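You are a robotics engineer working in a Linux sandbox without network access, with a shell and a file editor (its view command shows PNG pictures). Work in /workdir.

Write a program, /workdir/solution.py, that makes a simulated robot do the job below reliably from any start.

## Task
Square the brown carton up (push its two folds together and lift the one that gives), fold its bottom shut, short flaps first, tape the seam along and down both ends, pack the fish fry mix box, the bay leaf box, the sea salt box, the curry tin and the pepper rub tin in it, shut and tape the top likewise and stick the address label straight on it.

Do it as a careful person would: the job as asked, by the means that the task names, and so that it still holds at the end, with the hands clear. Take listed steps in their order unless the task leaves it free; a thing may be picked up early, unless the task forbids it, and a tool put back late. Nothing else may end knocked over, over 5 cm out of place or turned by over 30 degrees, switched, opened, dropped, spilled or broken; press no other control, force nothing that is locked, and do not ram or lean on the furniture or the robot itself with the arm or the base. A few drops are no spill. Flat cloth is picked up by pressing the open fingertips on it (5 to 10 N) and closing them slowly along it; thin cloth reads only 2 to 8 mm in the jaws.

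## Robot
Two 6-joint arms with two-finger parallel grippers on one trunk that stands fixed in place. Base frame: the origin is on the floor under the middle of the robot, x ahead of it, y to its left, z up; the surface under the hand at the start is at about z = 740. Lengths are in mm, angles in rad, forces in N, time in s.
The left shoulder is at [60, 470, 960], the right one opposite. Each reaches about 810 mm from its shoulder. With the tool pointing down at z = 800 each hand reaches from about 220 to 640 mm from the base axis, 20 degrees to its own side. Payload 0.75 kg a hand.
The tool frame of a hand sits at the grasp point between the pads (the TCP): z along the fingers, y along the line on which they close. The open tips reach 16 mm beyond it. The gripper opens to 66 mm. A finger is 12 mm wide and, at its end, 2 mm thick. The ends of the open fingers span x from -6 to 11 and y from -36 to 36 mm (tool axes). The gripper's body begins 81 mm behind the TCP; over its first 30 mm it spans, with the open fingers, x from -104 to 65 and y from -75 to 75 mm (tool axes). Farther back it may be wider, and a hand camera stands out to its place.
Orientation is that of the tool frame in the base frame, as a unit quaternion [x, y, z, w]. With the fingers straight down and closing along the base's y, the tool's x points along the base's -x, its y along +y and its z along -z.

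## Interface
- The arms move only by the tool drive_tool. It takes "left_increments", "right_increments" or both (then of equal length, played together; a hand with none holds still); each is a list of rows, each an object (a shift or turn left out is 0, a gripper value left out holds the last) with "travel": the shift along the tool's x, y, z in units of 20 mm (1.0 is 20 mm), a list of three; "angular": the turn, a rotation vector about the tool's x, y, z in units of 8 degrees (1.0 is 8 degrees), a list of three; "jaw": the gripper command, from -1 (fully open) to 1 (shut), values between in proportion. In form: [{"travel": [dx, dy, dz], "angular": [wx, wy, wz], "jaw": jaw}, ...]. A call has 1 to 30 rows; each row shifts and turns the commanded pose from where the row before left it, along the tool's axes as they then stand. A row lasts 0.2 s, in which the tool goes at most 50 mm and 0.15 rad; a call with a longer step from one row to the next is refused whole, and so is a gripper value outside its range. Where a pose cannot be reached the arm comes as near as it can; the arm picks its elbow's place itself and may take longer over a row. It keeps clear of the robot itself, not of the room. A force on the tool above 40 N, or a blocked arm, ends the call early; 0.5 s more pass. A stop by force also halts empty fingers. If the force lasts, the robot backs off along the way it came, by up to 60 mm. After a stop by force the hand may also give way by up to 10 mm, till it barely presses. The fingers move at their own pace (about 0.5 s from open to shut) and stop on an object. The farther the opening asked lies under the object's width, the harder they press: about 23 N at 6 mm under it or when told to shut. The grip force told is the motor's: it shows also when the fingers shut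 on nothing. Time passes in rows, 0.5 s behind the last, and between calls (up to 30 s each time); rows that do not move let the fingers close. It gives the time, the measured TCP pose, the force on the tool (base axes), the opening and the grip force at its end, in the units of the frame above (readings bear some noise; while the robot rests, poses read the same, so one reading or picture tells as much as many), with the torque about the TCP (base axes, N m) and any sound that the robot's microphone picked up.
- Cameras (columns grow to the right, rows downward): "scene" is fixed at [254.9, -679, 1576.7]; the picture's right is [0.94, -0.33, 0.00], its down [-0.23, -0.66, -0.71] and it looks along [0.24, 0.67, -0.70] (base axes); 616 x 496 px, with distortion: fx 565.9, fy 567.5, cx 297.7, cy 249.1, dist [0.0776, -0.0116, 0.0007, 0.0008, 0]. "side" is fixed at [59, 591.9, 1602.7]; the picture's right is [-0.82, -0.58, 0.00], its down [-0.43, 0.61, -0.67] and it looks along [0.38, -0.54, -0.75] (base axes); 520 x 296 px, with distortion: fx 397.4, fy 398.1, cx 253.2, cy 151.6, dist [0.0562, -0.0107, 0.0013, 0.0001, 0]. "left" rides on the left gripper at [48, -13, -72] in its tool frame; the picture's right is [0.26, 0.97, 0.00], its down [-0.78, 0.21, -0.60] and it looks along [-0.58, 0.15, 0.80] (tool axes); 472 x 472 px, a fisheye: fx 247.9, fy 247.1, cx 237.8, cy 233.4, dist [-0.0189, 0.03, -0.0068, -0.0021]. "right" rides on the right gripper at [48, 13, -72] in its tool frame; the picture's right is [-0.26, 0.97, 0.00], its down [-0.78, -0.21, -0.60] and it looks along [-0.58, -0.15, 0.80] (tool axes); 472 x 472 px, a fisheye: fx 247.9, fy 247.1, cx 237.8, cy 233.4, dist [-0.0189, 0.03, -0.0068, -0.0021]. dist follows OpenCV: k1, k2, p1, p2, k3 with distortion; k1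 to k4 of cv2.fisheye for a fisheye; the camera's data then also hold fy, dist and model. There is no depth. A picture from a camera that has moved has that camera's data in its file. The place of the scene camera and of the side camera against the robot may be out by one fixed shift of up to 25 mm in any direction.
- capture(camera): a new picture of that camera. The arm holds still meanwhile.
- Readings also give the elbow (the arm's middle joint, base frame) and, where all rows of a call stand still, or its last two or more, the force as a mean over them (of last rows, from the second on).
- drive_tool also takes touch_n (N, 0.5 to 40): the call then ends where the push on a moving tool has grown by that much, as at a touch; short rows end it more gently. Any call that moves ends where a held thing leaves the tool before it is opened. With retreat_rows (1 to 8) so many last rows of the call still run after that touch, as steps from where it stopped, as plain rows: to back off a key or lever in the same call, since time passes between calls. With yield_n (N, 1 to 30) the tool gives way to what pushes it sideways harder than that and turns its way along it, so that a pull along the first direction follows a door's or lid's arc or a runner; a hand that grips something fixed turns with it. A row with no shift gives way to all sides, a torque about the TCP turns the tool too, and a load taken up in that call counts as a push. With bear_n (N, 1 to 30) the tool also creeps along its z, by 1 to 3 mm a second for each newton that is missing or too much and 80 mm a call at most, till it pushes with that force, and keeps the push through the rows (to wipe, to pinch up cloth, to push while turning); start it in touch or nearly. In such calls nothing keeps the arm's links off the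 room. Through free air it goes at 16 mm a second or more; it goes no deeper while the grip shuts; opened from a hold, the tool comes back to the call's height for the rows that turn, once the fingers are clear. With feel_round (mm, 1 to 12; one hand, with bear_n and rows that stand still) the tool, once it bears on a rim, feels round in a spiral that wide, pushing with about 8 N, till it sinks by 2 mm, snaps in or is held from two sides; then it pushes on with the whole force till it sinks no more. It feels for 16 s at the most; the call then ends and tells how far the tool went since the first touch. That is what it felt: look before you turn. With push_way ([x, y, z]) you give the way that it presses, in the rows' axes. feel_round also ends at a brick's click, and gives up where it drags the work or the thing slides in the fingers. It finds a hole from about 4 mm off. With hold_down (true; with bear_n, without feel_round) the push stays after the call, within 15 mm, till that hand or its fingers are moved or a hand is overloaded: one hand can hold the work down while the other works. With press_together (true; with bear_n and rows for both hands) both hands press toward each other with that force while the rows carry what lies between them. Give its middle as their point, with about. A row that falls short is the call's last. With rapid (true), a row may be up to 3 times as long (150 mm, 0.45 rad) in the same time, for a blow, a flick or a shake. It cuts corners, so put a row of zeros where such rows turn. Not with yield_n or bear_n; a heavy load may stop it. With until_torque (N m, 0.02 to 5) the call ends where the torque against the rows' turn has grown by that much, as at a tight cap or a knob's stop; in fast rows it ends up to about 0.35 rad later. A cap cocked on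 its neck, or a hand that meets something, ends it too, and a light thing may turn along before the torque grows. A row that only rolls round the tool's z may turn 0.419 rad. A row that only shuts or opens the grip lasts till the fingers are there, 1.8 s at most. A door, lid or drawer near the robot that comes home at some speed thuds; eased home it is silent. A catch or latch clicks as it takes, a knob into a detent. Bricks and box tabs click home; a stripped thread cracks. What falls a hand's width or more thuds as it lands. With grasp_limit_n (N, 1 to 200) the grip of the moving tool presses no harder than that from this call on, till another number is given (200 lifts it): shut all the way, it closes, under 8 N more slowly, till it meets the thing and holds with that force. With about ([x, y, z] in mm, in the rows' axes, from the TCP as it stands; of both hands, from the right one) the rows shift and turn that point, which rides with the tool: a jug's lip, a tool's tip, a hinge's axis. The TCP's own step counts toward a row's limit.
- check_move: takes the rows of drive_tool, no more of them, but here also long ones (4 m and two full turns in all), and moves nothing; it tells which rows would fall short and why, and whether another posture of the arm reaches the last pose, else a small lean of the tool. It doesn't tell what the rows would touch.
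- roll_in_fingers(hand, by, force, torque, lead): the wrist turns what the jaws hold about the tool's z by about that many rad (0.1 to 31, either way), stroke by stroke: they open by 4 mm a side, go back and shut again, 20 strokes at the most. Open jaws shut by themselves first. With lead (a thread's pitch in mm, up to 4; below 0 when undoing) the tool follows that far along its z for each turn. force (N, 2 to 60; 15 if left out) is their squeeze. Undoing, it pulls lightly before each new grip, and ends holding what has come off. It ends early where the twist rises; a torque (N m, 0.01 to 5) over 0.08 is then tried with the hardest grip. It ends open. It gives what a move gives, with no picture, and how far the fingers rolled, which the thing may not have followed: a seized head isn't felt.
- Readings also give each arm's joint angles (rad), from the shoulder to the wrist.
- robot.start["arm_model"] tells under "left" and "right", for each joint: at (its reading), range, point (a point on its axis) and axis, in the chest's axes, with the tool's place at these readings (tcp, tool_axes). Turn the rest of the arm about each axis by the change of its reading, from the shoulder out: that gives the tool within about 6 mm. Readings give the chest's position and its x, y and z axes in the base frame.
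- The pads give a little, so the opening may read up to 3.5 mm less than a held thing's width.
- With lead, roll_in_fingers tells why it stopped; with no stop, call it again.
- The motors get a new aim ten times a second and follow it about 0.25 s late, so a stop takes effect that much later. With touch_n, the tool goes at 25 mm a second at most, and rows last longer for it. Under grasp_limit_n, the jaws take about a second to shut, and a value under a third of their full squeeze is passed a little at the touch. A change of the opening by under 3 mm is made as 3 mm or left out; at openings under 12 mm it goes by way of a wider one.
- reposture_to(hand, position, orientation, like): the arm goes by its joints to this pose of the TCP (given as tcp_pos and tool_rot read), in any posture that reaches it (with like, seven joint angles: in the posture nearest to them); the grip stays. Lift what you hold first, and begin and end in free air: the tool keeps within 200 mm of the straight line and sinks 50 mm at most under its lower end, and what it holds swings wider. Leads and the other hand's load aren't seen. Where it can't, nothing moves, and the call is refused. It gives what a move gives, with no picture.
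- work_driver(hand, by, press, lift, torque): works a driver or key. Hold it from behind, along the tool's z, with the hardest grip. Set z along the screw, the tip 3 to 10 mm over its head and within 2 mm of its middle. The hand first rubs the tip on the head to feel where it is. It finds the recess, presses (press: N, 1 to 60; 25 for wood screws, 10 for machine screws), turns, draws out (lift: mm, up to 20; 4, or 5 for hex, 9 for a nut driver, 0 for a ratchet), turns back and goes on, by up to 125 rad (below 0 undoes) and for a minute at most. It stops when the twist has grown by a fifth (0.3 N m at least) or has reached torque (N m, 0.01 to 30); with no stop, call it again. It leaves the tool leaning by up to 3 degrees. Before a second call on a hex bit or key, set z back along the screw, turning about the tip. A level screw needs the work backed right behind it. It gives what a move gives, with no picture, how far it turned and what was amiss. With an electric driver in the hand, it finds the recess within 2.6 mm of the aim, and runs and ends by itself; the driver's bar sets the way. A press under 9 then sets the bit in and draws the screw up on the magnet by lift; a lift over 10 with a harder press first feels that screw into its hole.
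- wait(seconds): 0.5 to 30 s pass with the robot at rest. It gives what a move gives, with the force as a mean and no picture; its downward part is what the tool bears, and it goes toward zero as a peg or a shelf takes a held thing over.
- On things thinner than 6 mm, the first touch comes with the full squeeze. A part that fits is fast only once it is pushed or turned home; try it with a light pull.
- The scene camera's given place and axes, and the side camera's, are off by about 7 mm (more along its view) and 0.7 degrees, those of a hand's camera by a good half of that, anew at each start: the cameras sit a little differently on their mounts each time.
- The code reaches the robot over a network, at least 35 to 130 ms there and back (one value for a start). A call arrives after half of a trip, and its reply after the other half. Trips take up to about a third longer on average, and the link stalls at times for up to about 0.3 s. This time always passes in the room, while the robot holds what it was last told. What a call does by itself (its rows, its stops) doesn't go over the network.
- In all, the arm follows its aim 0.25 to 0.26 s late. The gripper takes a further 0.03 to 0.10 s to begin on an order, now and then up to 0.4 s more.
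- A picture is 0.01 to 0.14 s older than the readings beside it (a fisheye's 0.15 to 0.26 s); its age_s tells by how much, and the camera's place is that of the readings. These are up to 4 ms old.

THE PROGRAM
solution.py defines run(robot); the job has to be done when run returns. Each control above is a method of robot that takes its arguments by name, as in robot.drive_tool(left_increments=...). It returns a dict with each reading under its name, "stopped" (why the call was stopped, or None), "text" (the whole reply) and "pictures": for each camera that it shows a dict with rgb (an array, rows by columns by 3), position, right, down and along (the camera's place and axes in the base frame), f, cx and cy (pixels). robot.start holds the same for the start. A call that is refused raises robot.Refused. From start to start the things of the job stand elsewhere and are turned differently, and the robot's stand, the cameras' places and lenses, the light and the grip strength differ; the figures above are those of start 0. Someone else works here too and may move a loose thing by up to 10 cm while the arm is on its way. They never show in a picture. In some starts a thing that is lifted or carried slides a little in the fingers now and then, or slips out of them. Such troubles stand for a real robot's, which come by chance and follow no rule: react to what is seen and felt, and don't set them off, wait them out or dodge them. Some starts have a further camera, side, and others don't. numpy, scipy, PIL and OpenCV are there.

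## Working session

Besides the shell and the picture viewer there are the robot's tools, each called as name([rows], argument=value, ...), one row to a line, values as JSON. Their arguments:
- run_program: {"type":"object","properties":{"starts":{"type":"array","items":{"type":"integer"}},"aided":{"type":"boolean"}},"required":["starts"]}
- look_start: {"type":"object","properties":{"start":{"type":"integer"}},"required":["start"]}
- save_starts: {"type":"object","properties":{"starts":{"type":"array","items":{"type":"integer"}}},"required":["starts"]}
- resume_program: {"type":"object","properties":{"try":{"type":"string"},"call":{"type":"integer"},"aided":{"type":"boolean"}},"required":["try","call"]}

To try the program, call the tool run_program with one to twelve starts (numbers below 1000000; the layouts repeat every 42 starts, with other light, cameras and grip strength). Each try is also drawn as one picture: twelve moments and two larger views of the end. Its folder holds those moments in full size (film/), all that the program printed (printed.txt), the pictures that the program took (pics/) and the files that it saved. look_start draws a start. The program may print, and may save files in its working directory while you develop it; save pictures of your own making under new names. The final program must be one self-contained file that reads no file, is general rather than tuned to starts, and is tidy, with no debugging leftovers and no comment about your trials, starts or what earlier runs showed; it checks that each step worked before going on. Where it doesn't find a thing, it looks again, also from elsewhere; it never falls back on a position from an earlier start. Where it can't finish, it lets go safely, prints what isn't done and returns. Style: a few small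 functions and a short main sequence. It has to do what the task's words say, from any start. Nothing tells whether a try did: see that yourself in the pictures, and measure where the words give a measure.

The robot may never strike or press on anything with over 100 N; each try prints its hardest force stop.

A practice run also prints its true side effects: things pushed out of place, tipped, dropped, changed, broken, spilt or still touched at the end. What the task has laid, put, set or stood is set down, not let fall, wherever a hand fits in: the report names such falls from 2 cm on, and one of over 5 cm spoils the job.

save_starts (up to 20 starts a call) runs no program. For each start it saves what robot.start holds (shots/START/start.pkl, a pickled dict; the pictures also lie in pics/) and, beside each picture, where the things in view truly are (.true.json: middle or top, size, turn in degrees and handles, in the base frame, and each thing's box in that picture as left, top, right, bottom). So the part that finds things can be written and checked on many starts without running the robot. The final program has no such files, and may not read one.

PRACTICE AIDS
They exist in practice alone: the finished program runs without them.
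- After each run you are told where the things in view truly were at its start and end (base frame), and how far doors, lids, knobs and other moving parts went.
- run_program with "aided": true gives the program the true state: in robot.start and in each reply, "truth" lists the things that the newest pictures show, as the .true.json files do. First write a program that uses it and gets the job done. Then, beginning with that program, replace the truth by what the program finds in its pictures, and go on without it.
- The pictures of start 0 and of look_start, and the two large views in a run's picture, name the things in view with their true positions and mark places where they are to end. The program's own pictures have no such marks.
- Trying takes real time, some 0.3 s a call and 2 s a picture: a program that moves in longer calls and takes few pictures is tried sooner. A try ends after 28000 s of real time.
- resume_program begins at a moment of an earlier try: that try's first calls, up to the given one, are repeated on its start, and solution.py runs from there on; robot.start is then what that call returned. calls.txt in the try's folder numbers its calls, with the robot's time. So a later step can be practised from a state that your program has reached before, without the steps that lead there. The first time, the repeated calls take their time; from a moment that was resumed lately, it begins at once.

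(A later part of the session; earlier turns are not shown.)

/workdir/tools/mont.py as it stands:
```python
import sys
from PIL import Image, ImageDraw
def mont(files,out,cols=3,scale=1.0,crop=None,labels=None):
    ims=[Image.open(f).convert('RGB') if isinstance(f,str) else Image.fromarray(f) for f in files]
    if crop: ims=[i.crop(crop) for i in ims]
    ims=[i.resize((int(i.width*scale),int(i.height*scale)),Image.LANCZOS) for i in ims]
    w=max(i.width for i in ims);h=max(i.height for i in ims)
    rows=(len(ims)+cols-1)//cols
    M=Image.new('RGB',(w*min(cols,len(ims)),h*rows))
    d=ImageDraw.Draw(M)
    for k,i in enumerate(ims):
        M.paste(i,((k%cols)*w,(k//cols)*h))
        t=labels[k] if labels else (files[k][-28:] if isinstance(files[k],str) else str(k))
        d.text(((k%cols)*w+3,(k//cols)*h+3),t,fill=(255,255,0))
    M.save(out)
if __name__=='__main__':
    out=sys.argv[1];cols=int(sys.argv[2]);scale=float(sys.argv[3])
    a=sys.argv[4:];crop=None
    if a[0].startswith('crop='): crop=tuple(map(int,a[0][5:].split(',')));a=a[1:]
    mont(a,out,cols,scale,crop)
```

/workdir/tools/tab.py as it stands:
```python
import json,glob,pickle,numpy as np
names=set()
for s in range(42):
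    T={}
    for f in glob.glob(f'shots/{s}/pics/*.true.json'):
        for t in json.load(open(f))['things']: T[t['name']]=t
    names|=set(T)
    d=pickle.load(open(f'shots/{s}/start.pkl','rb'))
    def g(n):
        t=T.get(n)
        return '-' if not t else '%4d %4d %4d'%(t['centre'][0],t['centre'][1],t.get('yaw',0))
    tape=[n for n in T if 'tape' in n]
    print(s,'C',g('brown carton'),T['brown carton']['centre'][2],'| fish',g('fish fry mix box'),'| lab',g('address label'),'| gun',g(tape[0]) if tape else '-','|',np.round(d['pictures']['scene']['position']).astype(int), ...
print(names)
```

```bash
cd /workdir; sed -i "s/T\['brown carton'\]\['centre'\]\[2\],//" tools/tab.py; sed -i "s/, d\['chest position'\]//" tools/tab.py; python3 tools/tab.py | tail -25; python3 tools/mont.py v/b.png 4 0.72 shots/{10,11,12,13,14,15,16,17,18,19,20,21,22,23,24,25}/pics/000_scene.png
```

```text
18 C - | fish  419  379    3 | lab  689 -430  -90 | gun - | [ 759 -556 1659] True (496, 616)
19 C  343  149  -67 | fish  622  418  -88 | lab  651 -309  -94 | gun - | [  11 -309 1698] True (496, 616)
20 C  357    1  -79 | fish  505  261 -144 | lab  647 -387  -98 | gun - | [-448 1045 2021] True (496, 616)
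21 C  371 -119 -105 | fish  335  260   79 | lab  575 -504  -94 | gun - | [ 252 -792 1519] True (496, 616)
22 C  358   44  -96 | fish  396  281 -174 | lab  655 -381  -93 | gun - | [  803 -1247  2009] True (496, 616)
23 C  395  -45  -90 | fish  516  203 -164 | lab  639 -430  -90 | gun - | [  96 -744 1445] True (496, 616)
24 C  445  -95  -90 | fish  604  224  -96 | lab  689 -480  -90 | gun - | [ 261 -672 1641] True (496, 616)
25 C  440  -21  -78 | fish  458  225  170 | lab  731 -414  -56 | gun - | [ 394 -799 1494] True (496, 616)
26 C  478    2 -118 | fish  435  438   -7 | lab  690 -450  -96 | gun - | [ 310 -728 1614] True (496, 616)
27 C  395  -45  -90 | fish  375  275  135 | lab  639 -430  -90 | gun - | [-235  782 1774] True (496, 616)
28 C  480   38  -98 | fish  527  392   79 | lab  697 -360  -81 | gun - | [-103  786 2293] True (496, 616)
29 C  409  -17  -92 | fish  386  238  113 | lab  653 -472  -76 | gun - | [ 808  388 1685] True (496, 616)
30 C  395    5  -90 | fish  530  442   -9 | lab  639 -380  -90 | gun - | [-142  757 1841] True (496, 616)
31 C  373   -2  -64 | fish  375  264  139 | lab  651 -395  -87 | gun - | [-267 -817 1671] True (496, 616)
32 C  395  -45  -90 | fish  458  175  180 | lab  639 -430  -90 | gun - | [ 426 -771 1502] True (496, 616)
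33 C  407   74  -95 | fish  376  367  101 | lab  629 -320  -93 | gun - | [-310  806 2229] True (496, 616)
34 C  395   34  -70 | fish  390  336   95 | lab  685 -386  -90 | gun - | [-206  592 1873] True (496, 616)
35 C  462  -91  -98 | fish  448  285   79 | lab  756 -441  -92 | gun - | [ -76  713 1754] True (496, 616)
36 C  445  -45  -90 | fish  566  247 -123 | lab  689 -430  -90 | gun - | [ 297 -672 1624] True (496, 616)
37 C  395   55  -90 | fish  522  438  -89 | lab  639 -330  -90 | gun - | [ 562  845 1488] True (496, 616)
38 C  345    5  -90 | fish  421  430  -20 | lab  589 -380  -90 | gun - | [ 114  836 1394] True (496, 616)
39 C  481   64  -99 | fish  354  320  101 | lab  702 -354 -115 | gun  459 -300  -10 | [ 385  773 1451] True (496, 616)
40 C  460   -2  -91 | fish  550  394  -29 | lab  740 -424  -63 | gun - | [ 493 -770 1565] True (496, 616)
41 C  448  -32 -104 | fish  580  364  -67 | lab  676 -433  -94 | gun - | [  47  484 1649] True (496, 616)
{'brown carton left wall', 'brown carton left top flap', 'brown carton right wall', 'brown carton inside', 'brown carton back bottom flap', 'brown carton back top flap', 'linen tray', 'brown carton', 'brown carton front bottom flap', 'sea salt box', 'pepper rub tin', 'brown carton front top flap', 'brown carton left bottom flap', 'curry tin', 'bay leaf box', 'address label', 'brown carton back wall', 'fish fry mix box', 'red tape gun', 'brown carton right bottom flap', 'seasoning board'}
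```

View /workdir/v/b.png

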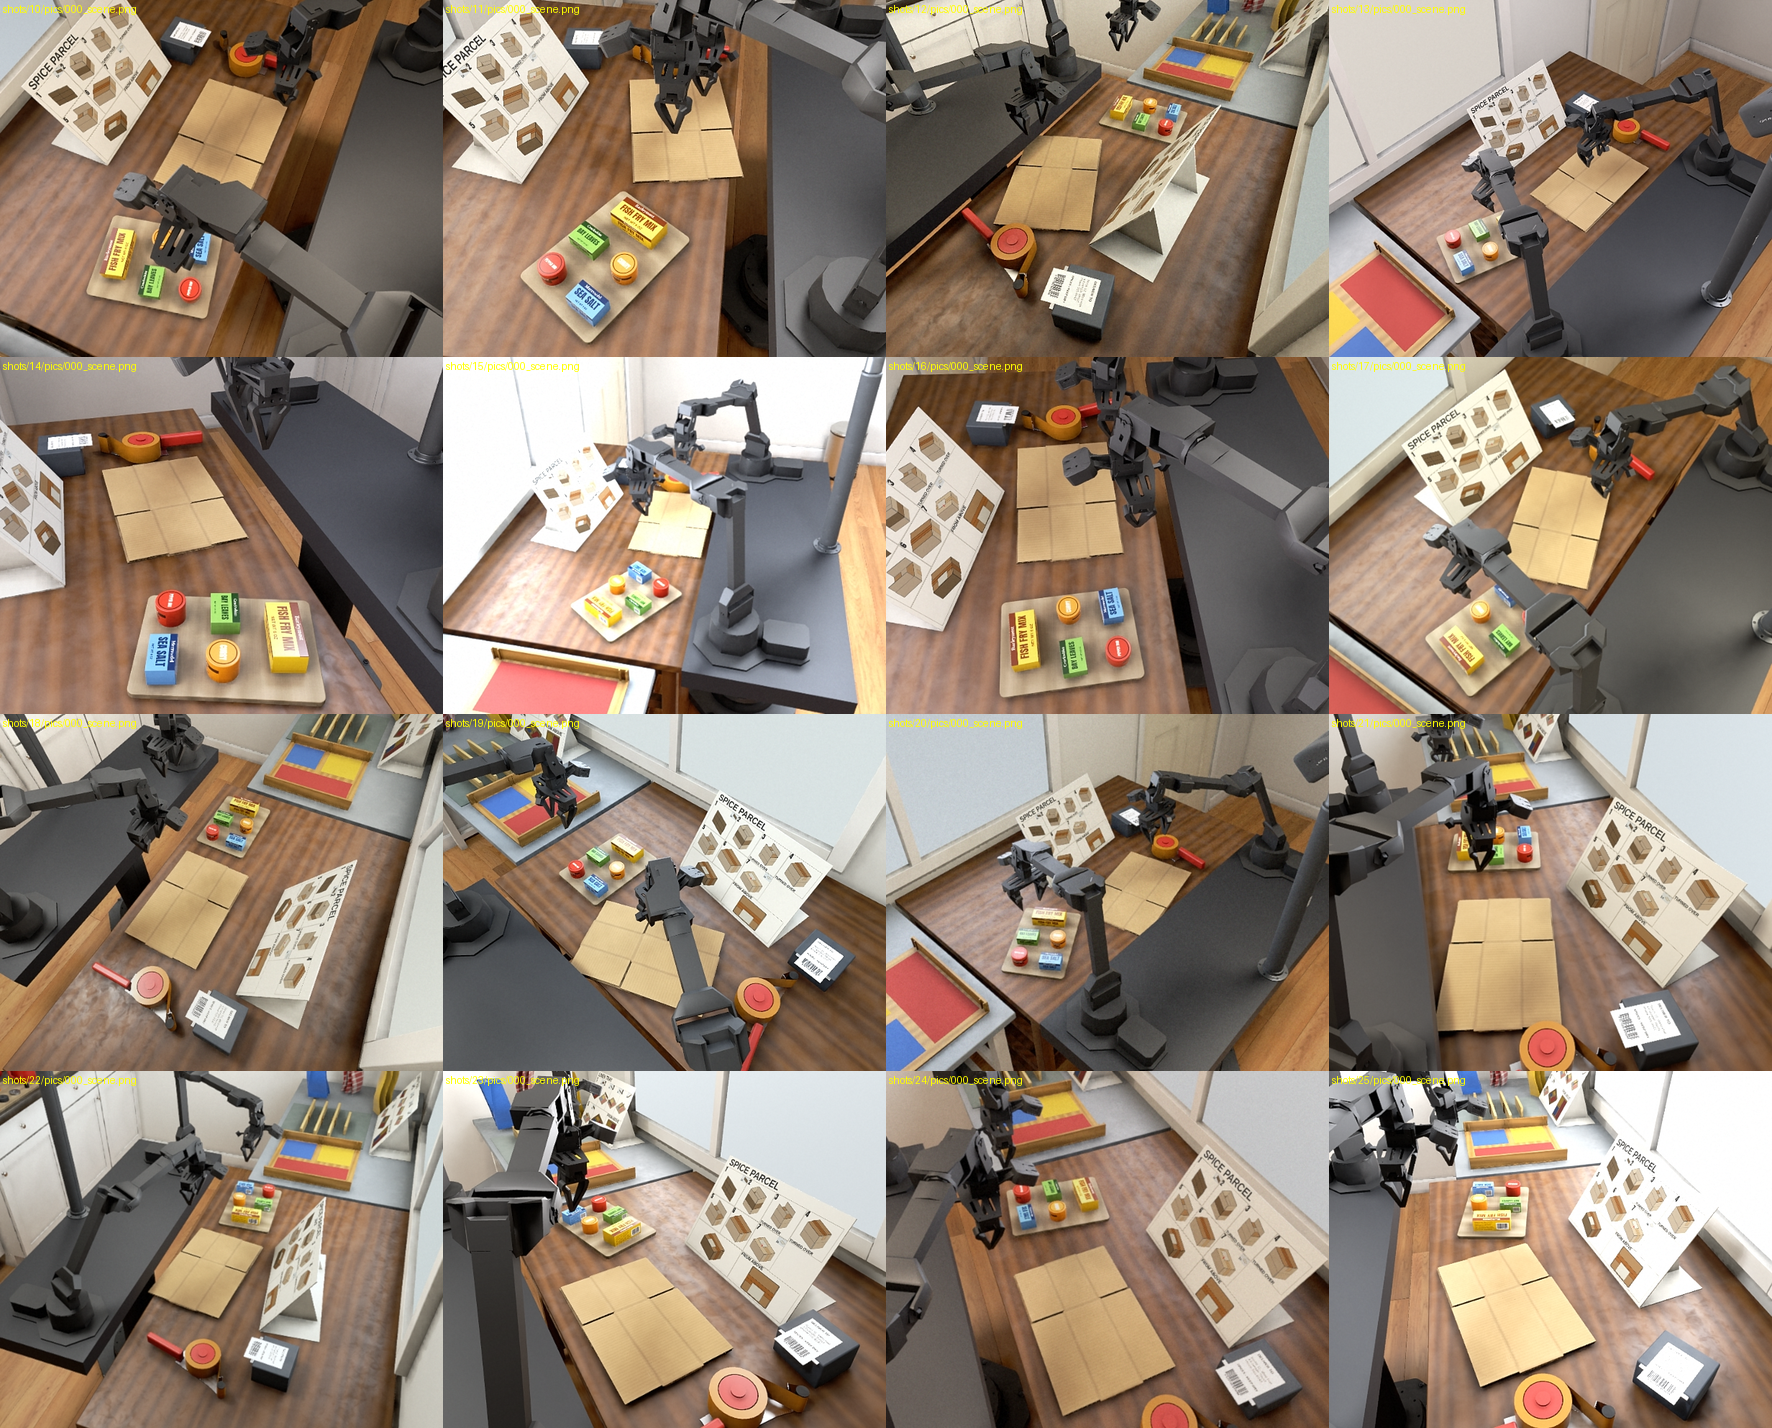

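```bash
mkdir -p /workdir/src; cd /workdir; cat > src/x0.py <<'E'
import numpy as np, pickle, json, time
from scipy.spatial.transform import Rotation as Rot
def unit(v):
    v=np.asarray(v,float); return v/np.linalg.norm(v)
def frame(z,y):
    z=unit(z); y=np.asarray(y,float); y=unit(y-z*(y@z)); return np.column_stack([np.cross(y,z),y,z])
class B:
    def __init__(s,robot):
        s.r=robot; s.last=robot.start; s.cmd={h:s.meas(h) for h in('left','right')}
    def meas(s,h): return np.array(s.last[h+'_tcp_pos'],float),Rot.from_quat(s.last[h+'_tool_rot']).as_matrix()
    def go(s,h,p,R=None,jaw=None,step=30,**kw):
        p0,R0=s.cmd[h]; R=R0 if R is None else R; p=np.array(p,float)
        w=Rot.from_matrix(R0.T@R).as_rotvec()
        n=int(max(1,np.ceil(np.linalg.norm(p-p0)/step),np.ceil(np.linalg.norm(w)/0.14)))
        rows=[]
        for i in range(n):
            Ri=R0@Rot.from_rotvec(w*i/n).as_matrix()
            row={'travel':list(Ri.T@(p-p0)/n/20),'angular':list(np.degrees(w)/n/8)}
            if jaw is not None: row['jaw']=jaw
            rows.append(row)
        for k in range(0,n,30):
            t=time.time()
            s.last=s.r.drive_tool(**{h+'_increments':rows[k:k+30]},**kw)
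        s.cmd[h]=(p,R)
        m,Rm=s.meas(h)
        print(h,'go',np.round(p),'err',np.round(m-p,1),np.round(np.degrees(Rot.from_matrix(Rm@R.T).as_rotvec()),1),'F',s.last[h+'_contact_force'],s.last['stopped'],'t',s.last['time_s'],list(s.last['pictures']),'real',round(time.time()-t,2))
def run(robot):
    b=B(robot)
    print([k for k in dir(robot) if not k.startswith('_')])
    print(robot.start.keys())
    print(json.dumps(robot.start.get('truth'))[:600])
    for i in range(3):
        r=robot.drive_tool(right_increments=[{'travel':[0,0,0]}]); print(r['right_tcp_pos'],r['time_s'])
    print(r['text']); print(r.keys())
    D=frame([0,0,-1],[0,1,0])
    b.go('left',[300,450,1100],D)
    b.go('right',[380,-60,1080],frame([0.5,0,-1],[0,1,0]))
    r=robot.capture(camera='right'); print(r['text'])
    b.go('right',[520,-80,960],frame([0.6,0,-1],[0,1,0]))
    robot.capture(camera='right')
    b.go('right',[400,-400,1000],frame([-0.5,0,-1],[0,1,0]))
    r=robot.capture(camera='right'); print(json.dumps(r.get('truth')))
    b.go('right',[400,-400,880],frame([-0.5,0,-1],[0,1,0]))
    r=robot.capture(camera='right')
    b.go('right',[480,-430,860],frame([-0.5,0,-1],[0,1,0]))
    r=robot.capture(camera='right')
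    b.go('right',[600,-400,900],frame([-0.3,0,-1],[0,1,0]))
    r=robot.capture(camera='right')
    b.go('right',[520,-400,850],frame([0.7,0,-1],[0,1,0]))
    r=robot.capture(camera='right')
    b.go('right',[400,-400,1050],D)
    r=robot.capture(camera='scene')
    r=robot.capture(camera='side')
    print(json.dumps(r.get('truth')))
    print(robot.check_move(right_increments=[{'travel':[-20,0,0]}]))
E
cp src/x0.py solution.py
```

```text
(no output)
```

run_program(starts=[0], aided=true)

```text
start 0: the program ran to its end; ended at 21 s after 22 calls; force stops 0; side effects: none; picture: runs/004_start0/film.png
truly, at the start (base frame, mm): brown carton middle [369.0, -12.0, 742.0], turned -65.0 degrees; fish fry mix box middle [594.0, 417.0, 772.0], turned -20.0 degrees; brown carton inside top [329.0, -30.0, 828.0], turned -65.0 degrees; bay leaf box middle [510.0, 344.0, 767.0], turned -20.0 degrees; sea salt box middle [568.0, 217.0, 769.0], turned -20.0 degrees; curry tin middle [607.0, 304.0, 772.0], turned -23.0 degrees; pepper rub tin middle [471.0, 258.0, 772.0], turned -23.0 degrees; address label middle [654.0, -401.0, 815.0], turned -87.0 degrees; brown carton front bottom flap middle [284.0, -51.0, 742.0], turned to 0.0 degrees (shut 90.0, open 0.0); brown carton left bottom flap middle [273.0, -17.0, 749.0], turned to 0.0 degrees (shut 90.0, open 0.0); brown carton left wall middle [355.0, 20.0, 749.0], turned to 2.0 degrees (shut 90.0, open 0.0); brown carton back wall middle [440.0, -166.0, 752.0], turned to 178.0 degrees (shut 90.0, open 0.0); brown carton back bottom flap middle [355.0, -205.0, 752.0], turned to 0.0 degrees (shut 90.0, open 0.0); brown carton left top flap middle [437.0, 57.0, 749.0], turned to 0.0 degrees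 (shut 90.0, open 0.0); brown carton front top flap middle [455.0, 27.0, 742.0], turned to 0.0 degrees (shut 90.0, open 0.0); brown carton right bottom flap middle [373.0, -236.0, 745.0], turned to -0.0 degrees (shut 90.0, open 0.0)
truly, at the end (base frame, mm): brown carton middle [369.0, -12.0, 742.0], turned -65.0 degrees; fish fry mix box middle [594.0, 417.0, 772.0], turned -20.0 degrees; brown carton inside top [329.0, -30.0, 828.0], turned -65.0 degrees; bay leaf box middle [510.0, 344.0, 767.0], turned -20.0 degrees; sea salt box middle [568.0, 217.0, 769.0], turned -20.0 degrees; curry tin middle [607.0, 304.0, 772.0], turned -23.0 degrees; pepper rub tin middle [471.0, 258.0, 772.0], turned -23.0 degrees; address label middle [654.0, -401.0, 815.0], turned -87.0 degrees; red tape gun middle [436.0, -403.0, 769.0], turned 21.0 degrees; brown carton right bottom flap middle [373.0, -236.0, 745.0], turned to -0.0 degrees (shut 90.0, open 0.0); brown carton back bottom flap middle [355.0, -205.0, 752.0], turned to 0.0 degrees (shut 90.0, open 0.0); brown carton back wall middle [440.0, -166.0, 752.0], turned to 178.0 degrees (shut 90.0, open 0.0); label feeder middle [680.0, -400.0, 777.0], turned -87.0 degrees; brown carton right top flap middle [536.0, -161.0, 745.0], turned to -0.0 degrees (shut 90.0, open 0.0); brown carton back top flap middle [525.0, -127.0, 752.0], turned to 0.0 degrees (shut 90.0, open 0.0)
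truly, parts that move: brown carton front bottom flap turns from 90 (shut) to 0 (open) degrees: 0 at the start, 0 to 0 on the way, 0 at the end; brown carton left bottom flap turns from 90 (shut) to 0 (open) degrees: 0 at the start, 0 to 0 on the way, 0 at the end; brown carton left wall turns from 90 (shut) to 0 (open) degrees: 2 at the start, 2 to 2 on the way, 2 at the end; brown carton back wall turns from 90 (shut) to 0 (open) degrees: 178 at the start, 178 to 178 on the way, 178 at the end; brown carton back bottom flap turns from 90 (shut) to 0 (open) degrees: 0 at the start, 0 to 0 on the way, 0 at the end; brown carton left top flap turns from 90 (shut) to 0 (open) degrees: 0 at the start, 0 to 0 on the way, 0 at the end; brown carton front top flap turns from 90 (shut) to 0 (open) degrees: 0 at the start, 0 to 0 on the way, 0 at the end; brown carton right bottom flap turns from 90 (shut) to 0 (open) degrees: -0 at the start, -0 to -0 on the way, -0 at the end
tilt': 0, 'foot_top_z': [752.0, 792.0]}, {'name': 'brown carton inside', 'top': [329.0, -30.0, 828.0], 'size': [228.0, 158.0], 'yaw': -65.0}, {'name': 'bay leaf box', 'centre': [510.0, 344.0, 767.0], 'size': [70.0, 50.0, 30.0], 'yaw': -20.0, 'tilt': 0, 'foot_top_z': [752.0, 782.0]}, {'name': 'sea salt box', 'centre': [568.0, 217.0, 769.0], 'size': [70.0, 45.0, 35.0], 'yaw': -20.0, 'tilt': 0, 'foot_top_z': [752.0, 787.0]}, {'name': 'curry tin', 'centre': [607.0, 304.0, 772.0], 'size': [53.0, 53.0, 40.0], 'yaw': -23.0, 'tilt': 0, 'foot_top_z': [752.0, 792.0]}, {'name': 'pepper rub tin', 'centre': [471.0, 258.0, 772.0], 'size': [53.0, 53.0, 40.0], 'yaw': -23.0, 'tilt': 0, 'foot_top_z': [752.0, 792.0]}, {'name': 'address label', 'centre': [654.0, -401.0, 815.0], 'size': [76.0, 114.0, 0.0], 'yaw': -87.0, 'tilt':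 0, 'foot_top_z': [814.0, 816.0]}, {'name': 'red tape gun', 'centre': [436.0, -403.0, 769.0], 'size': [307.0, 125.0, 58.0], 'yaw': 21.0, 'tilt': 0, 'foot_top_z': [740.0, 798.0], 'handles': [[354.0, -452.0, 769.0]]}, {'name': 'brown carton right bottom flap', 'centre': [373.0, -236.0, 745.0], 'handles': [[330.0, -225.0, 744.0]], 'moves': 'turns', 'axis': [-0.42, 0.91, -0.03], 'pivot': [412.0, -218.0, 745.0], 'now': -0.0, 'shut_open': [90.0, 0.0]}, {'name': 'brown carton back bottom flap', 'centre': [355.0, -205.0, 752.0], 'handles': [[339.0, -255.0, 752.0]], 'moves': 'turns', 'axis': [0.42, -0.91, 0.0], 'pivot': [394.0, -187.0, 752.0], 'now': 0.0, 'shut_open': [90.0, 0.0]}, {'name': 'brown carton right wall', 'centre': [455.0, -199.0, 745.0], 'moves': 'turns', 'axis': [-0.91, -0.42, 0.0], 'pivot': [419.0, -121.0, 743.0], 'now': 2.0, 'shut_open': [90.0, 0.0]}, {'name': 'brown carton back wall', 'centre': [440.0, -166.0, 752.0], 'moves': 'turns', 'axis': [-0.91, -0.42, 0.0], 'pivot': [490.0, -276.0, 750.0], 'now': 178.0, 'shut_open': [90.0, 0.0]}, {'name': 'label feeder', 'centre': [680.0, -400.0, 777.0], 'size': [120.0, 118.0, 75.0], 'yaw': -87.0, 'tilt': 0, 'foot_top_z': [740.0, 815.0]}, {'name': 'brown carton right top flap', 'centre': [536.0, -161.0, 745.0], 'handles': [[568.0, -147.0, 745.0]], 'moves': 'turns', 'axis': [0.42, -0.91, 0.03], 'pivot': [497.0, -179.0, 745.0], 'now': -0.0, 'shut_open': [90.0, 0.0]}, {'name': 'brown carton back top flap', 'centre': [525.0, -127.0, 752.0], 'handles': [[557.0, -113.0, 752.0]], 'moves': 'turns', 'axis': [-0.42, 0.91, 0.0], 'pivot': [486.0, -145.0, 752.0], 'now': 0.0, 'shut_open': [90.0, 0.0]}], 'pictures': {}}
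```

```bash
cd /workdir; ls runs/004_start0 runs/004_start0/*/; cut -c1-420 runs/004_start0/printed.txt; cat runs/004_start0/calls.txt | head -8|cut -c1-200; python3 tools/mont.py v/a.png 3 1.3 $(ls runs/004_start0/pics/*right.png | tail -7 | sed -n '1,7p' | grep -v XXX | head -7)
```

```text
runs/004_start0:
calls.txt
film
film.png
pics
printed.txt
solution.py

runs/004_start0/film/:
00_0s.png
01_0s.png
02_6s.png
03_6s.png
04_11s.png
05_11s.png
06_18s.png
07_18s.png
08_20s.png
09_20s.png
10_21s.png
11_21s.png

runs/004_start0/pics/:
000_left.json
000_left.png
000_right.json
000_right.png
000_scene.json
000_scene.png
000_side.json
000_side.png
007_right.json
007_right.png
009_right.json
009_right.png
012_right.json
012_right.png
014_right.json
014_right.png
016_right.json
016_right.png
018_right.json
018_right.png
021_right.json
021_right.png
023_scene.json
023_scene.png
024_side.json
024_side.png
['Refused', 'start']
dict_keys(['stopped', 'text', 'time_s', 'left_tcp_pos', 'left_tool_rot', 'left_contact_force', 'left_torque', 'left_opening', 'left_grip_force', 'left_joint angles', 'left_elbow', 'right_tcp_pos', 'right_tool_rot', 'right_contact_force', 'right_torque', 'right_opening', 'right_grip_force', 'right_joint angles', 'right_elbow', 'chest position', 'chest axes', 'truth', 'pictures', 'arm_model'])
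[{"name": "brown carton", "centre": [369.0, -12.0, 742.0], "size": [240.0, 101.0, 4.0], "yaw": -65.0, "tilt": 0, "foot_top_z": [740.0, 743.0]}, {"name": "fish fry mix box", "centre": [594.0, 417.0, 772.0], "size": [115.0, 55.0, 40.0], "yaw": -20.0, "tilt": 0, "foot_top_z": [752.0, 792.0]}, {"name": "brown carton inside", "top": [329.0, -30.0, 828.0], "size": [228.0, 158.0], "yaw": -65.0}, {"name": "bay leaf box", "ce
[345.1, -66.8, 1023.0] 0.8
[345.1, -66.8, 1023.0] 1.6
[345.1, -66.8, 1023.0] 2.4
time_s: 2.4
left_tcp_pos: [340.6, 242.2, 1012.6]
left_tool_rot: [0.001, 1.0, 0.007, -0.008]
left_contact_force: [-1.9, 1.1, -1.1]
left_mean force: [-1.86, 1.05, -0.9]
left_torque: [-0.03, -0.12, -0.03]
left_opening: 66.1
left_grip_force: 0.1
left_joint angles: [0.682, 0.031, 0.0, 1.693, 0.0, 1.44, 0.679]
left_elbow: [114.0, 427.0, 1257.9]
right_tcp_pos: [345.1, -66.8, 1023.0]
right_tool_rot: [-0.004, 1.0, -0.01, -0.007]
right_contact_force: [0.4, 1.8, 1.0]
right_mean force: [0.33, 0.37, 0.44]
right_torque: [-0.05, 0.1, 0.03]
right_opening: 66.1
right_grip_force: 0.1
right_joint angles: [0.955, 0.518, 0.0, 0.948, 0.002, 1.7, 0.946]
right_elbow: [176.0, -306.9, 1191.1]
right joints allow a turn about the tool's z of: [2.094, -4.014]
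chest position: [-0.0, 0.0, 960.0]
chest axes: [[1.0, 0.0, 0.0], [0.0, 1.0, 0.0], [0.0, 0.0, 1.0]]
dict_keys(['stopped', 'text', 'time_s', 'left_tcp_pos', 'left_tool_rot', 'left_contact_force', 'left_mean force', 'left_torque', 'left_opening', 'left_grip_force', 'left_joint angles', 'left_elbow', 'right_tcp_pos', 'right_tool_rot', 'right_contact_force', 'right_mean force', 'right_torque', 'right_opening', 'right_grip_force', 'right_joint angles', 'right_elbow', "right joints allow a turn about the tool's z of", 'c
left go [ 300.  450. 1100.] err [ 1.2 -1.  -6.4] [-0.3  0.5  0.2] F [0.9, -1.3, -2.8] None t 4.5 [] real 1.24
right go [ 380.  -60. 1080.] err [ 0.8  0.7 -4.7] [-0.4  0.8  0.3] F [7.6, 12.0, 4.5] None t 5.9 [] real 0.81
taken
right go [520. -80. 960.] err [-3.6 -4.4  1.5] [-0.   0.8 -0.3] F [-9.9, -10.2, -2.0] None t 8.0 [] real 1.13
right go [ 400. -400. 1000.] err [ 3.5  0.9 -3.4] [ 1.   0.1 -0.3] F [9.6, 1.3, 0.5] None t 11.1 [] real 1.89
[{"name": "brown carton", "centre": [369.0, -12.0, 742.0], "size": [240.0, 101.0, 4.0], "yaw": -65.0, "tilt": 0, "foot_top_z": [740.0, 743.0]}, {"name": "fish fry mix box", "centre": [594.0, 417.0, 772.0], "size": [115.0, 55.0, 40.0], "yaw": -20.0, "tilt": 0, "foot_top_z": [752.0, 792.0]}, {"name": "brown carton inside", "top": [329.0, -30.0, 828.0], "size": [228.0, 158.0], "yaw": -65.0}, {"name": "bay leaf box", "ce
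right go [ 400. -400.  880.] err [4.6 0.8 1.2] [ 1.3 -0.6 -0.1] F [2.2, 0.5, 3.0] None t 12.5 [] real 0.91
right go [ 480. -430.  860.] err [-2.6  5.5 -2.4] [ 1.3  0.4 -0.2] F [-10.5, -0.6, -0.1] None t 13.8 [] real 0.7
right go [ 600. -400.  900.] err [-14.5  -5.2 -12. ] [1.2 2.5 0.2] F [-3.5, -0.8, -0.1] None t 15.5 [] real 0.95
right go [ 520. -400.  850.] err [-17.   -3.9  -9.6] [ 0.8  1.9 -0.2] F [7.4, 1.6, -4.7] None t 18.0 [] real 1.38
right go [ 400. -400. 1050.] err [-12.5  -6.3  -8.8] [ 0.6  1.9 -0.3] F [0.1, -1.2, -4.2] None t 20.2 [] real 1.27
[{"name": "brown carton", "centre": [369.0, -12.0, 742.0], "size": [240.0, 101.0, 4.0], "yaw": -65.0, "tilt": 0, "foot_top_z": [740.0, 743.0]}, {"name": "fish fry mix box", "centre": [594.0, 417.0, 772.0], "size": [115.0, 55.0, 40.0], "yaw": -20.0, "tilt": 0, "foot_top_z": [752.0, 792.0]}, {"name": "brown carton inside", "top": [329.0, -30.0, 828.0], "size": [228.0, 158.0], "yaw": -65.0}, {"name": "bay leaf box", "ce
{'stopped': None, 'text': 'right hand would fall short: row 1 (row 1: the arm is stretched; short by 201.0 mm and 0.0 rad; no clear posture reaches the last pose from here)', 'right hand would fall short': 'row 1 (row 1: the arm is stretched; short by 201.0 mm and 0.0 rad; no clear posture reaches the last pose from here)', 'truth': [{'name': 'brown carton', 'centre': [369.0, -12.0, 742.0], 'size': [240.0, 101.0, 4.0
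1 0.8 s drive_tool
2 1.6 s drive_tool
3 2.4 s drive_tool
4 4.5 s drive_tool
5 5.9 s drive_tool
6 6.0 s capture
7 8.0 s drive_tool
8 8.1 s capture
```

View /workdir/v/a.png

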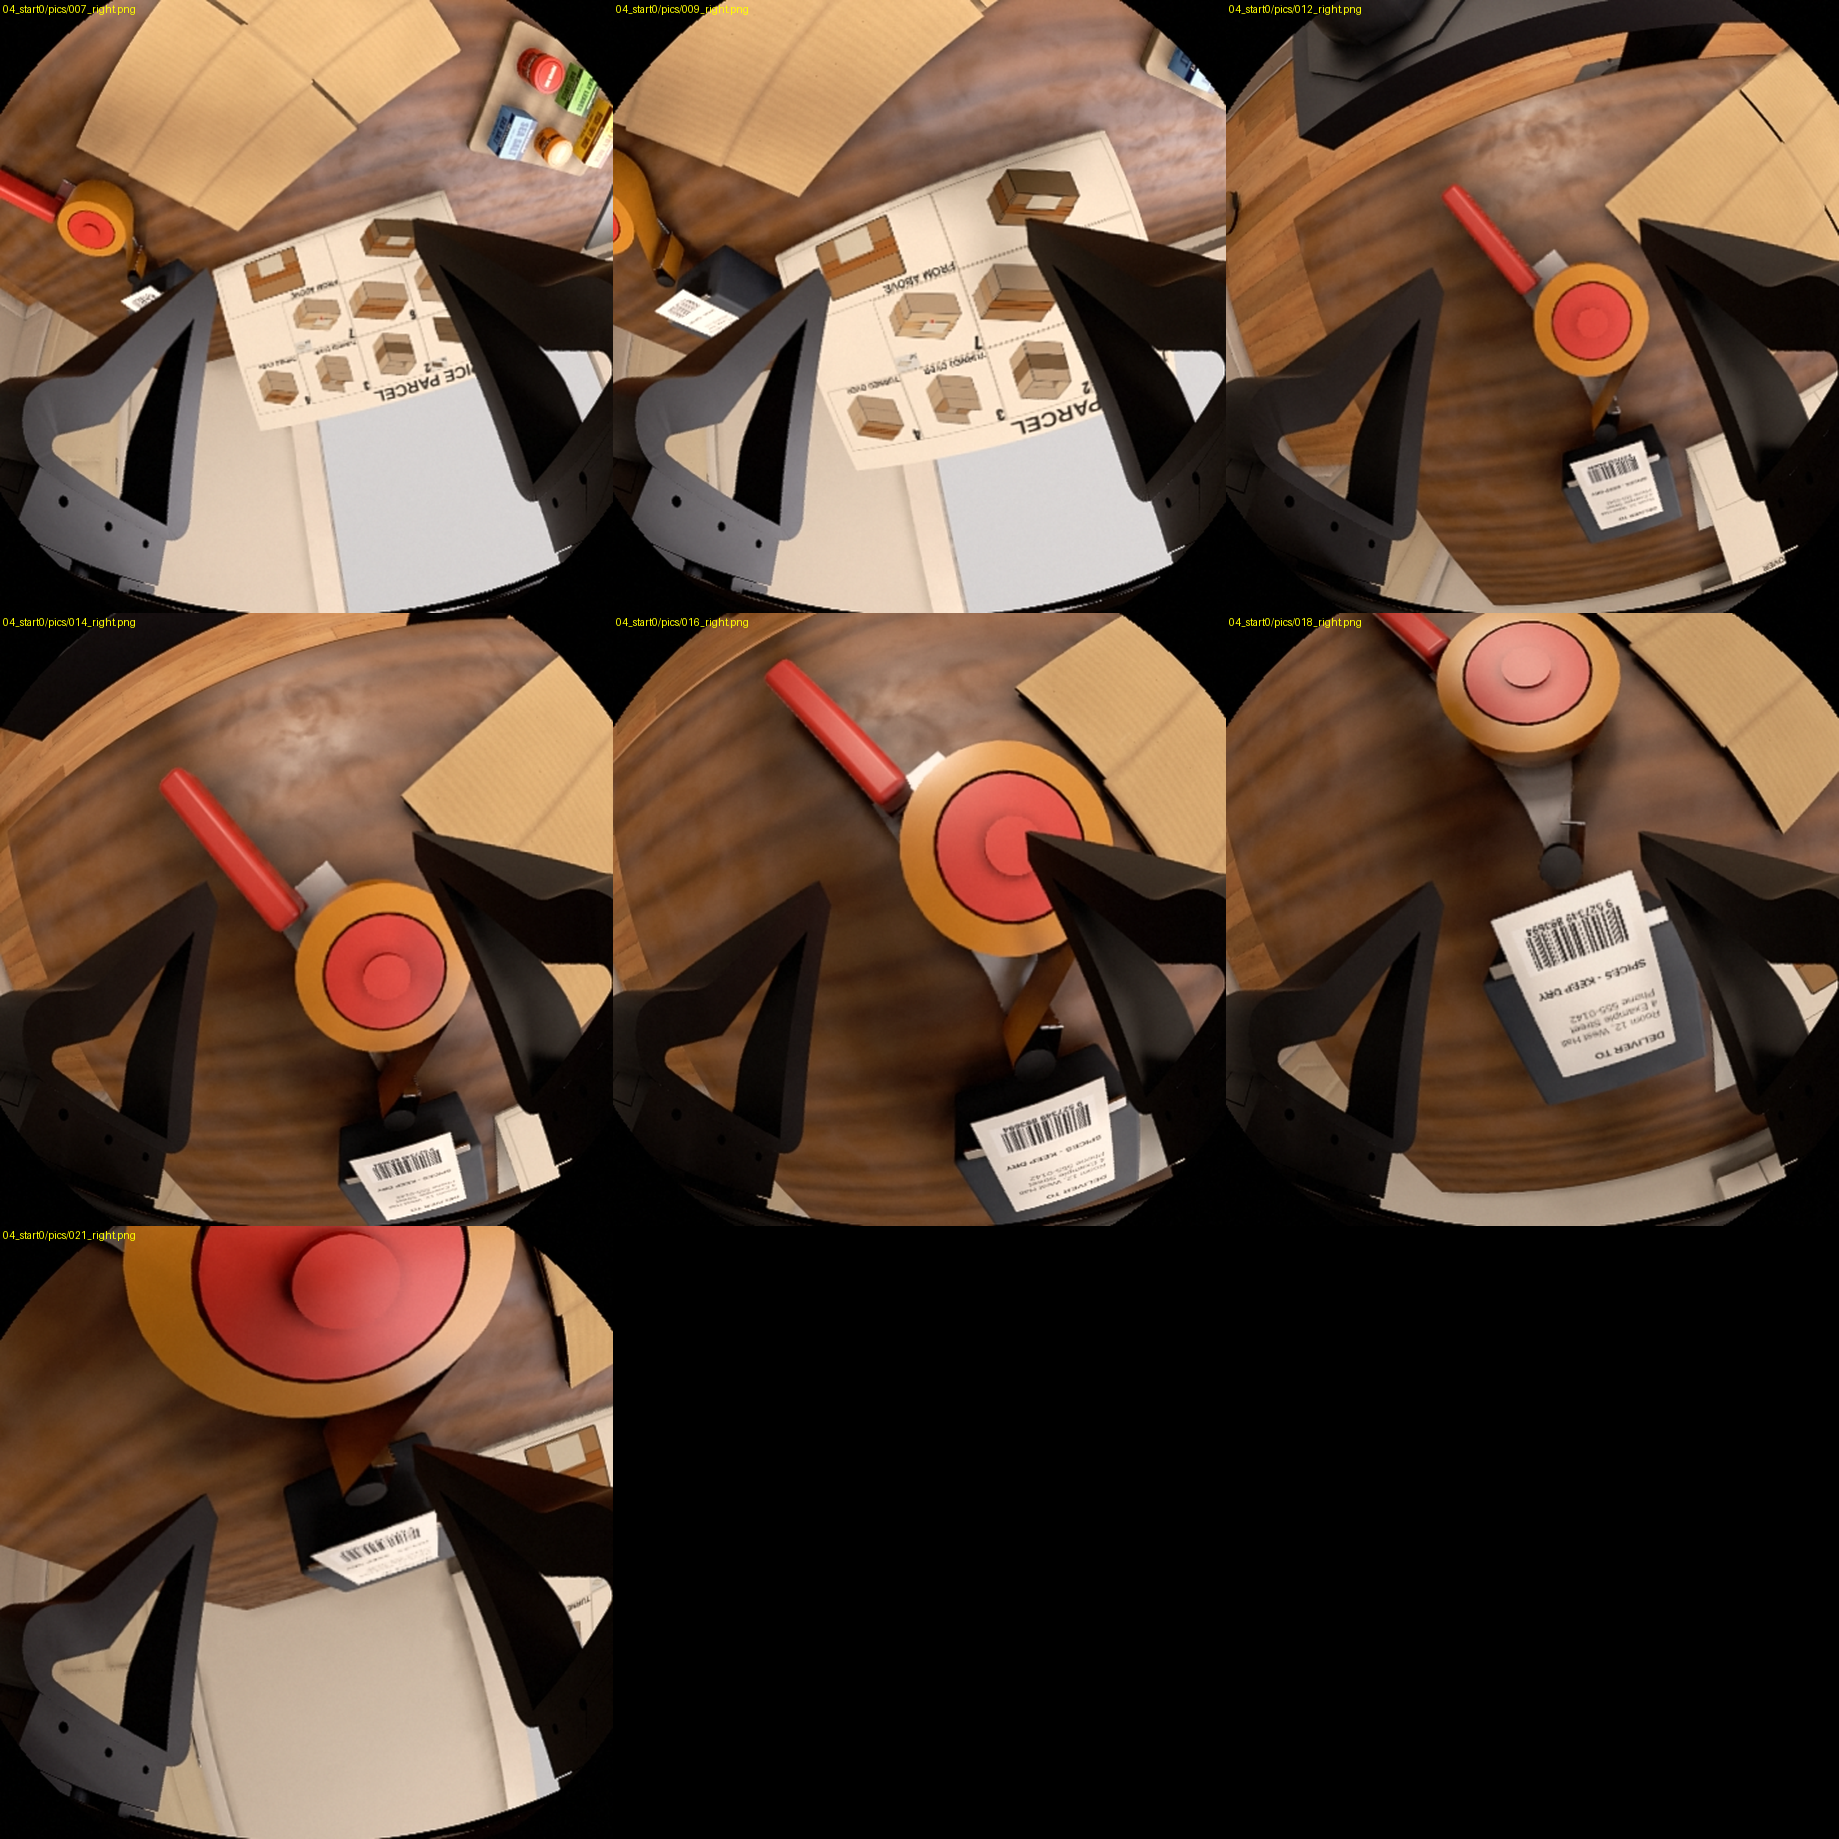

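```bash
cd /workdir; cat > tools/cam.py <<'E'
import numpy as np, json, cv2
from PIL import Image
def load(path):
    d=json.load(open(path.replace('.png','.json'))); d['rgb']=np.array(Image.open(path).convert('RGB'))
    for k in('position','right','down','along','dist'): d[k]=np.array(d[k],float)
    return d
def project(p,P):
    P=np.asarray(P,float); q=(P-p['position'])@np.column_stack([p['right'],p['down'],p['along']])
    x,y,z=q[...,0],q[...,1],q[...,2]; k=p['dist']
    if p['model']=='fisheye':
        r=np.hypot(x,y)+1e-9; t=np.arctan2(r,z); t2=t*t
        s=t*(1+t2*(k[0]+t2*(k[1]+t2*(k[2]+t2*k[3]))))/r; u,v=x*s,y*s
        u=np.where(t>1.45,1e3,u)
    else:
        z=np.maximum(z,1e-3);x=x/z;y=y/z;r2=x*x+y*y; s=1+r2*(k[0]+r2*(k[1]+r2*k[4]))
        u=x*s+2*k[2]*x*y+k[3]*(r2+2*x*x); v=y*s+k[2]*(r2+2*y*y)+2*k[3]*x*y
        u=np.where(r2>2,1e3,u)
    return np.stack([u*p['f']+p['cx'],v*p['fy']+p['cy']],-1)
def ray(p,uv):
    uv=np.asarray(uv,float).reshape(-1,1,2); K=np.array([[p['f'],0,p['cx']],[0,p['fy'],p['cy']],[0,0,1]])
    n=(cv2.fisheye.undistortPoints(uv,K,p['dist']) if p['model']=='fisheye' else cv2.undistortPoints(uv,K,p['dist'])).reshape(-1,2)
    d=n[:,:1]*p['right']+n[:,1:]*p['down']+p['along']; return d/np.linalg.norm(d,axis=1,keepdims=True)
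def hit(p,uv,z):
    d=ray(p,uv); return p['position']+d*((z-p['position'][2])/d[:,2])[:,None]
def rect(p,o,ex,ey,w,h,res=1.0):
    U,V=np.meshgrid((np.arange(int(w/res))-w/res/2)*res,(np.arange(int(h/res))-h/res/2)*res)
    m=project(p,np.array(o,float)+U[...,None]*np.array(ex,float)+V[...,None]*np.array(ey,float)).astype(np.float32)
    return cv2.remap(p['rgb'],m[...,0],m[...,1],cv2.INTER_CUBIC)
def grid(im,res,step=20):
    im=im.copy();h,w=im.shape[:2]
    for k in range(-40,41):
        x=int(w/2+k*step/res);y=int(h/2+k*step/res)
        o=im.copy()
        c=(0,255,255) if k%5==0 else (255,255,255)
        cv2.line(o,(x,0),(x,h),c,1);cv2.line(o,(0,y),(w,y),c,1)
        im=cv2.addWeighted(im,.7,o,.3,0)
    return im
E
python3 - <<'E'
import sys; sys.path.insert(0,'tools')
from cam import *; from mont import mont
a=np.radians(21); ex=[np.cos(a),np.sin(a),0]; ey=[np.sin(a),-np.cos(a),0]
ims=[];L=[]
for n,z in(('014',796),('016',796),('018',796),('018',742)):
    p=load(f'runs/004_start0/pics/{n}_right.png'); print(p['position'])
    ims.append(grid(rect(p,[436,-403,z],ex,ey,380,200,0.45),0.45));L.append(f'{n} {z}')
mont(ims,'v/a.png',2,1,labels=L)
p=load('runs/004_start0/pics/009_right.png')
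Image.fromarray(p['rgb'][150:370,130:420][::-1,::-1]).resize((1160,880),Image.LANCZOS).save('v/b.png')
E
```

```text
[ 394.1 -387.   966.3]
[ 468.5 -412.6  944. ]
[ 564.5 -393.   972. ]
[ 564.5 -393.   972. ]
```

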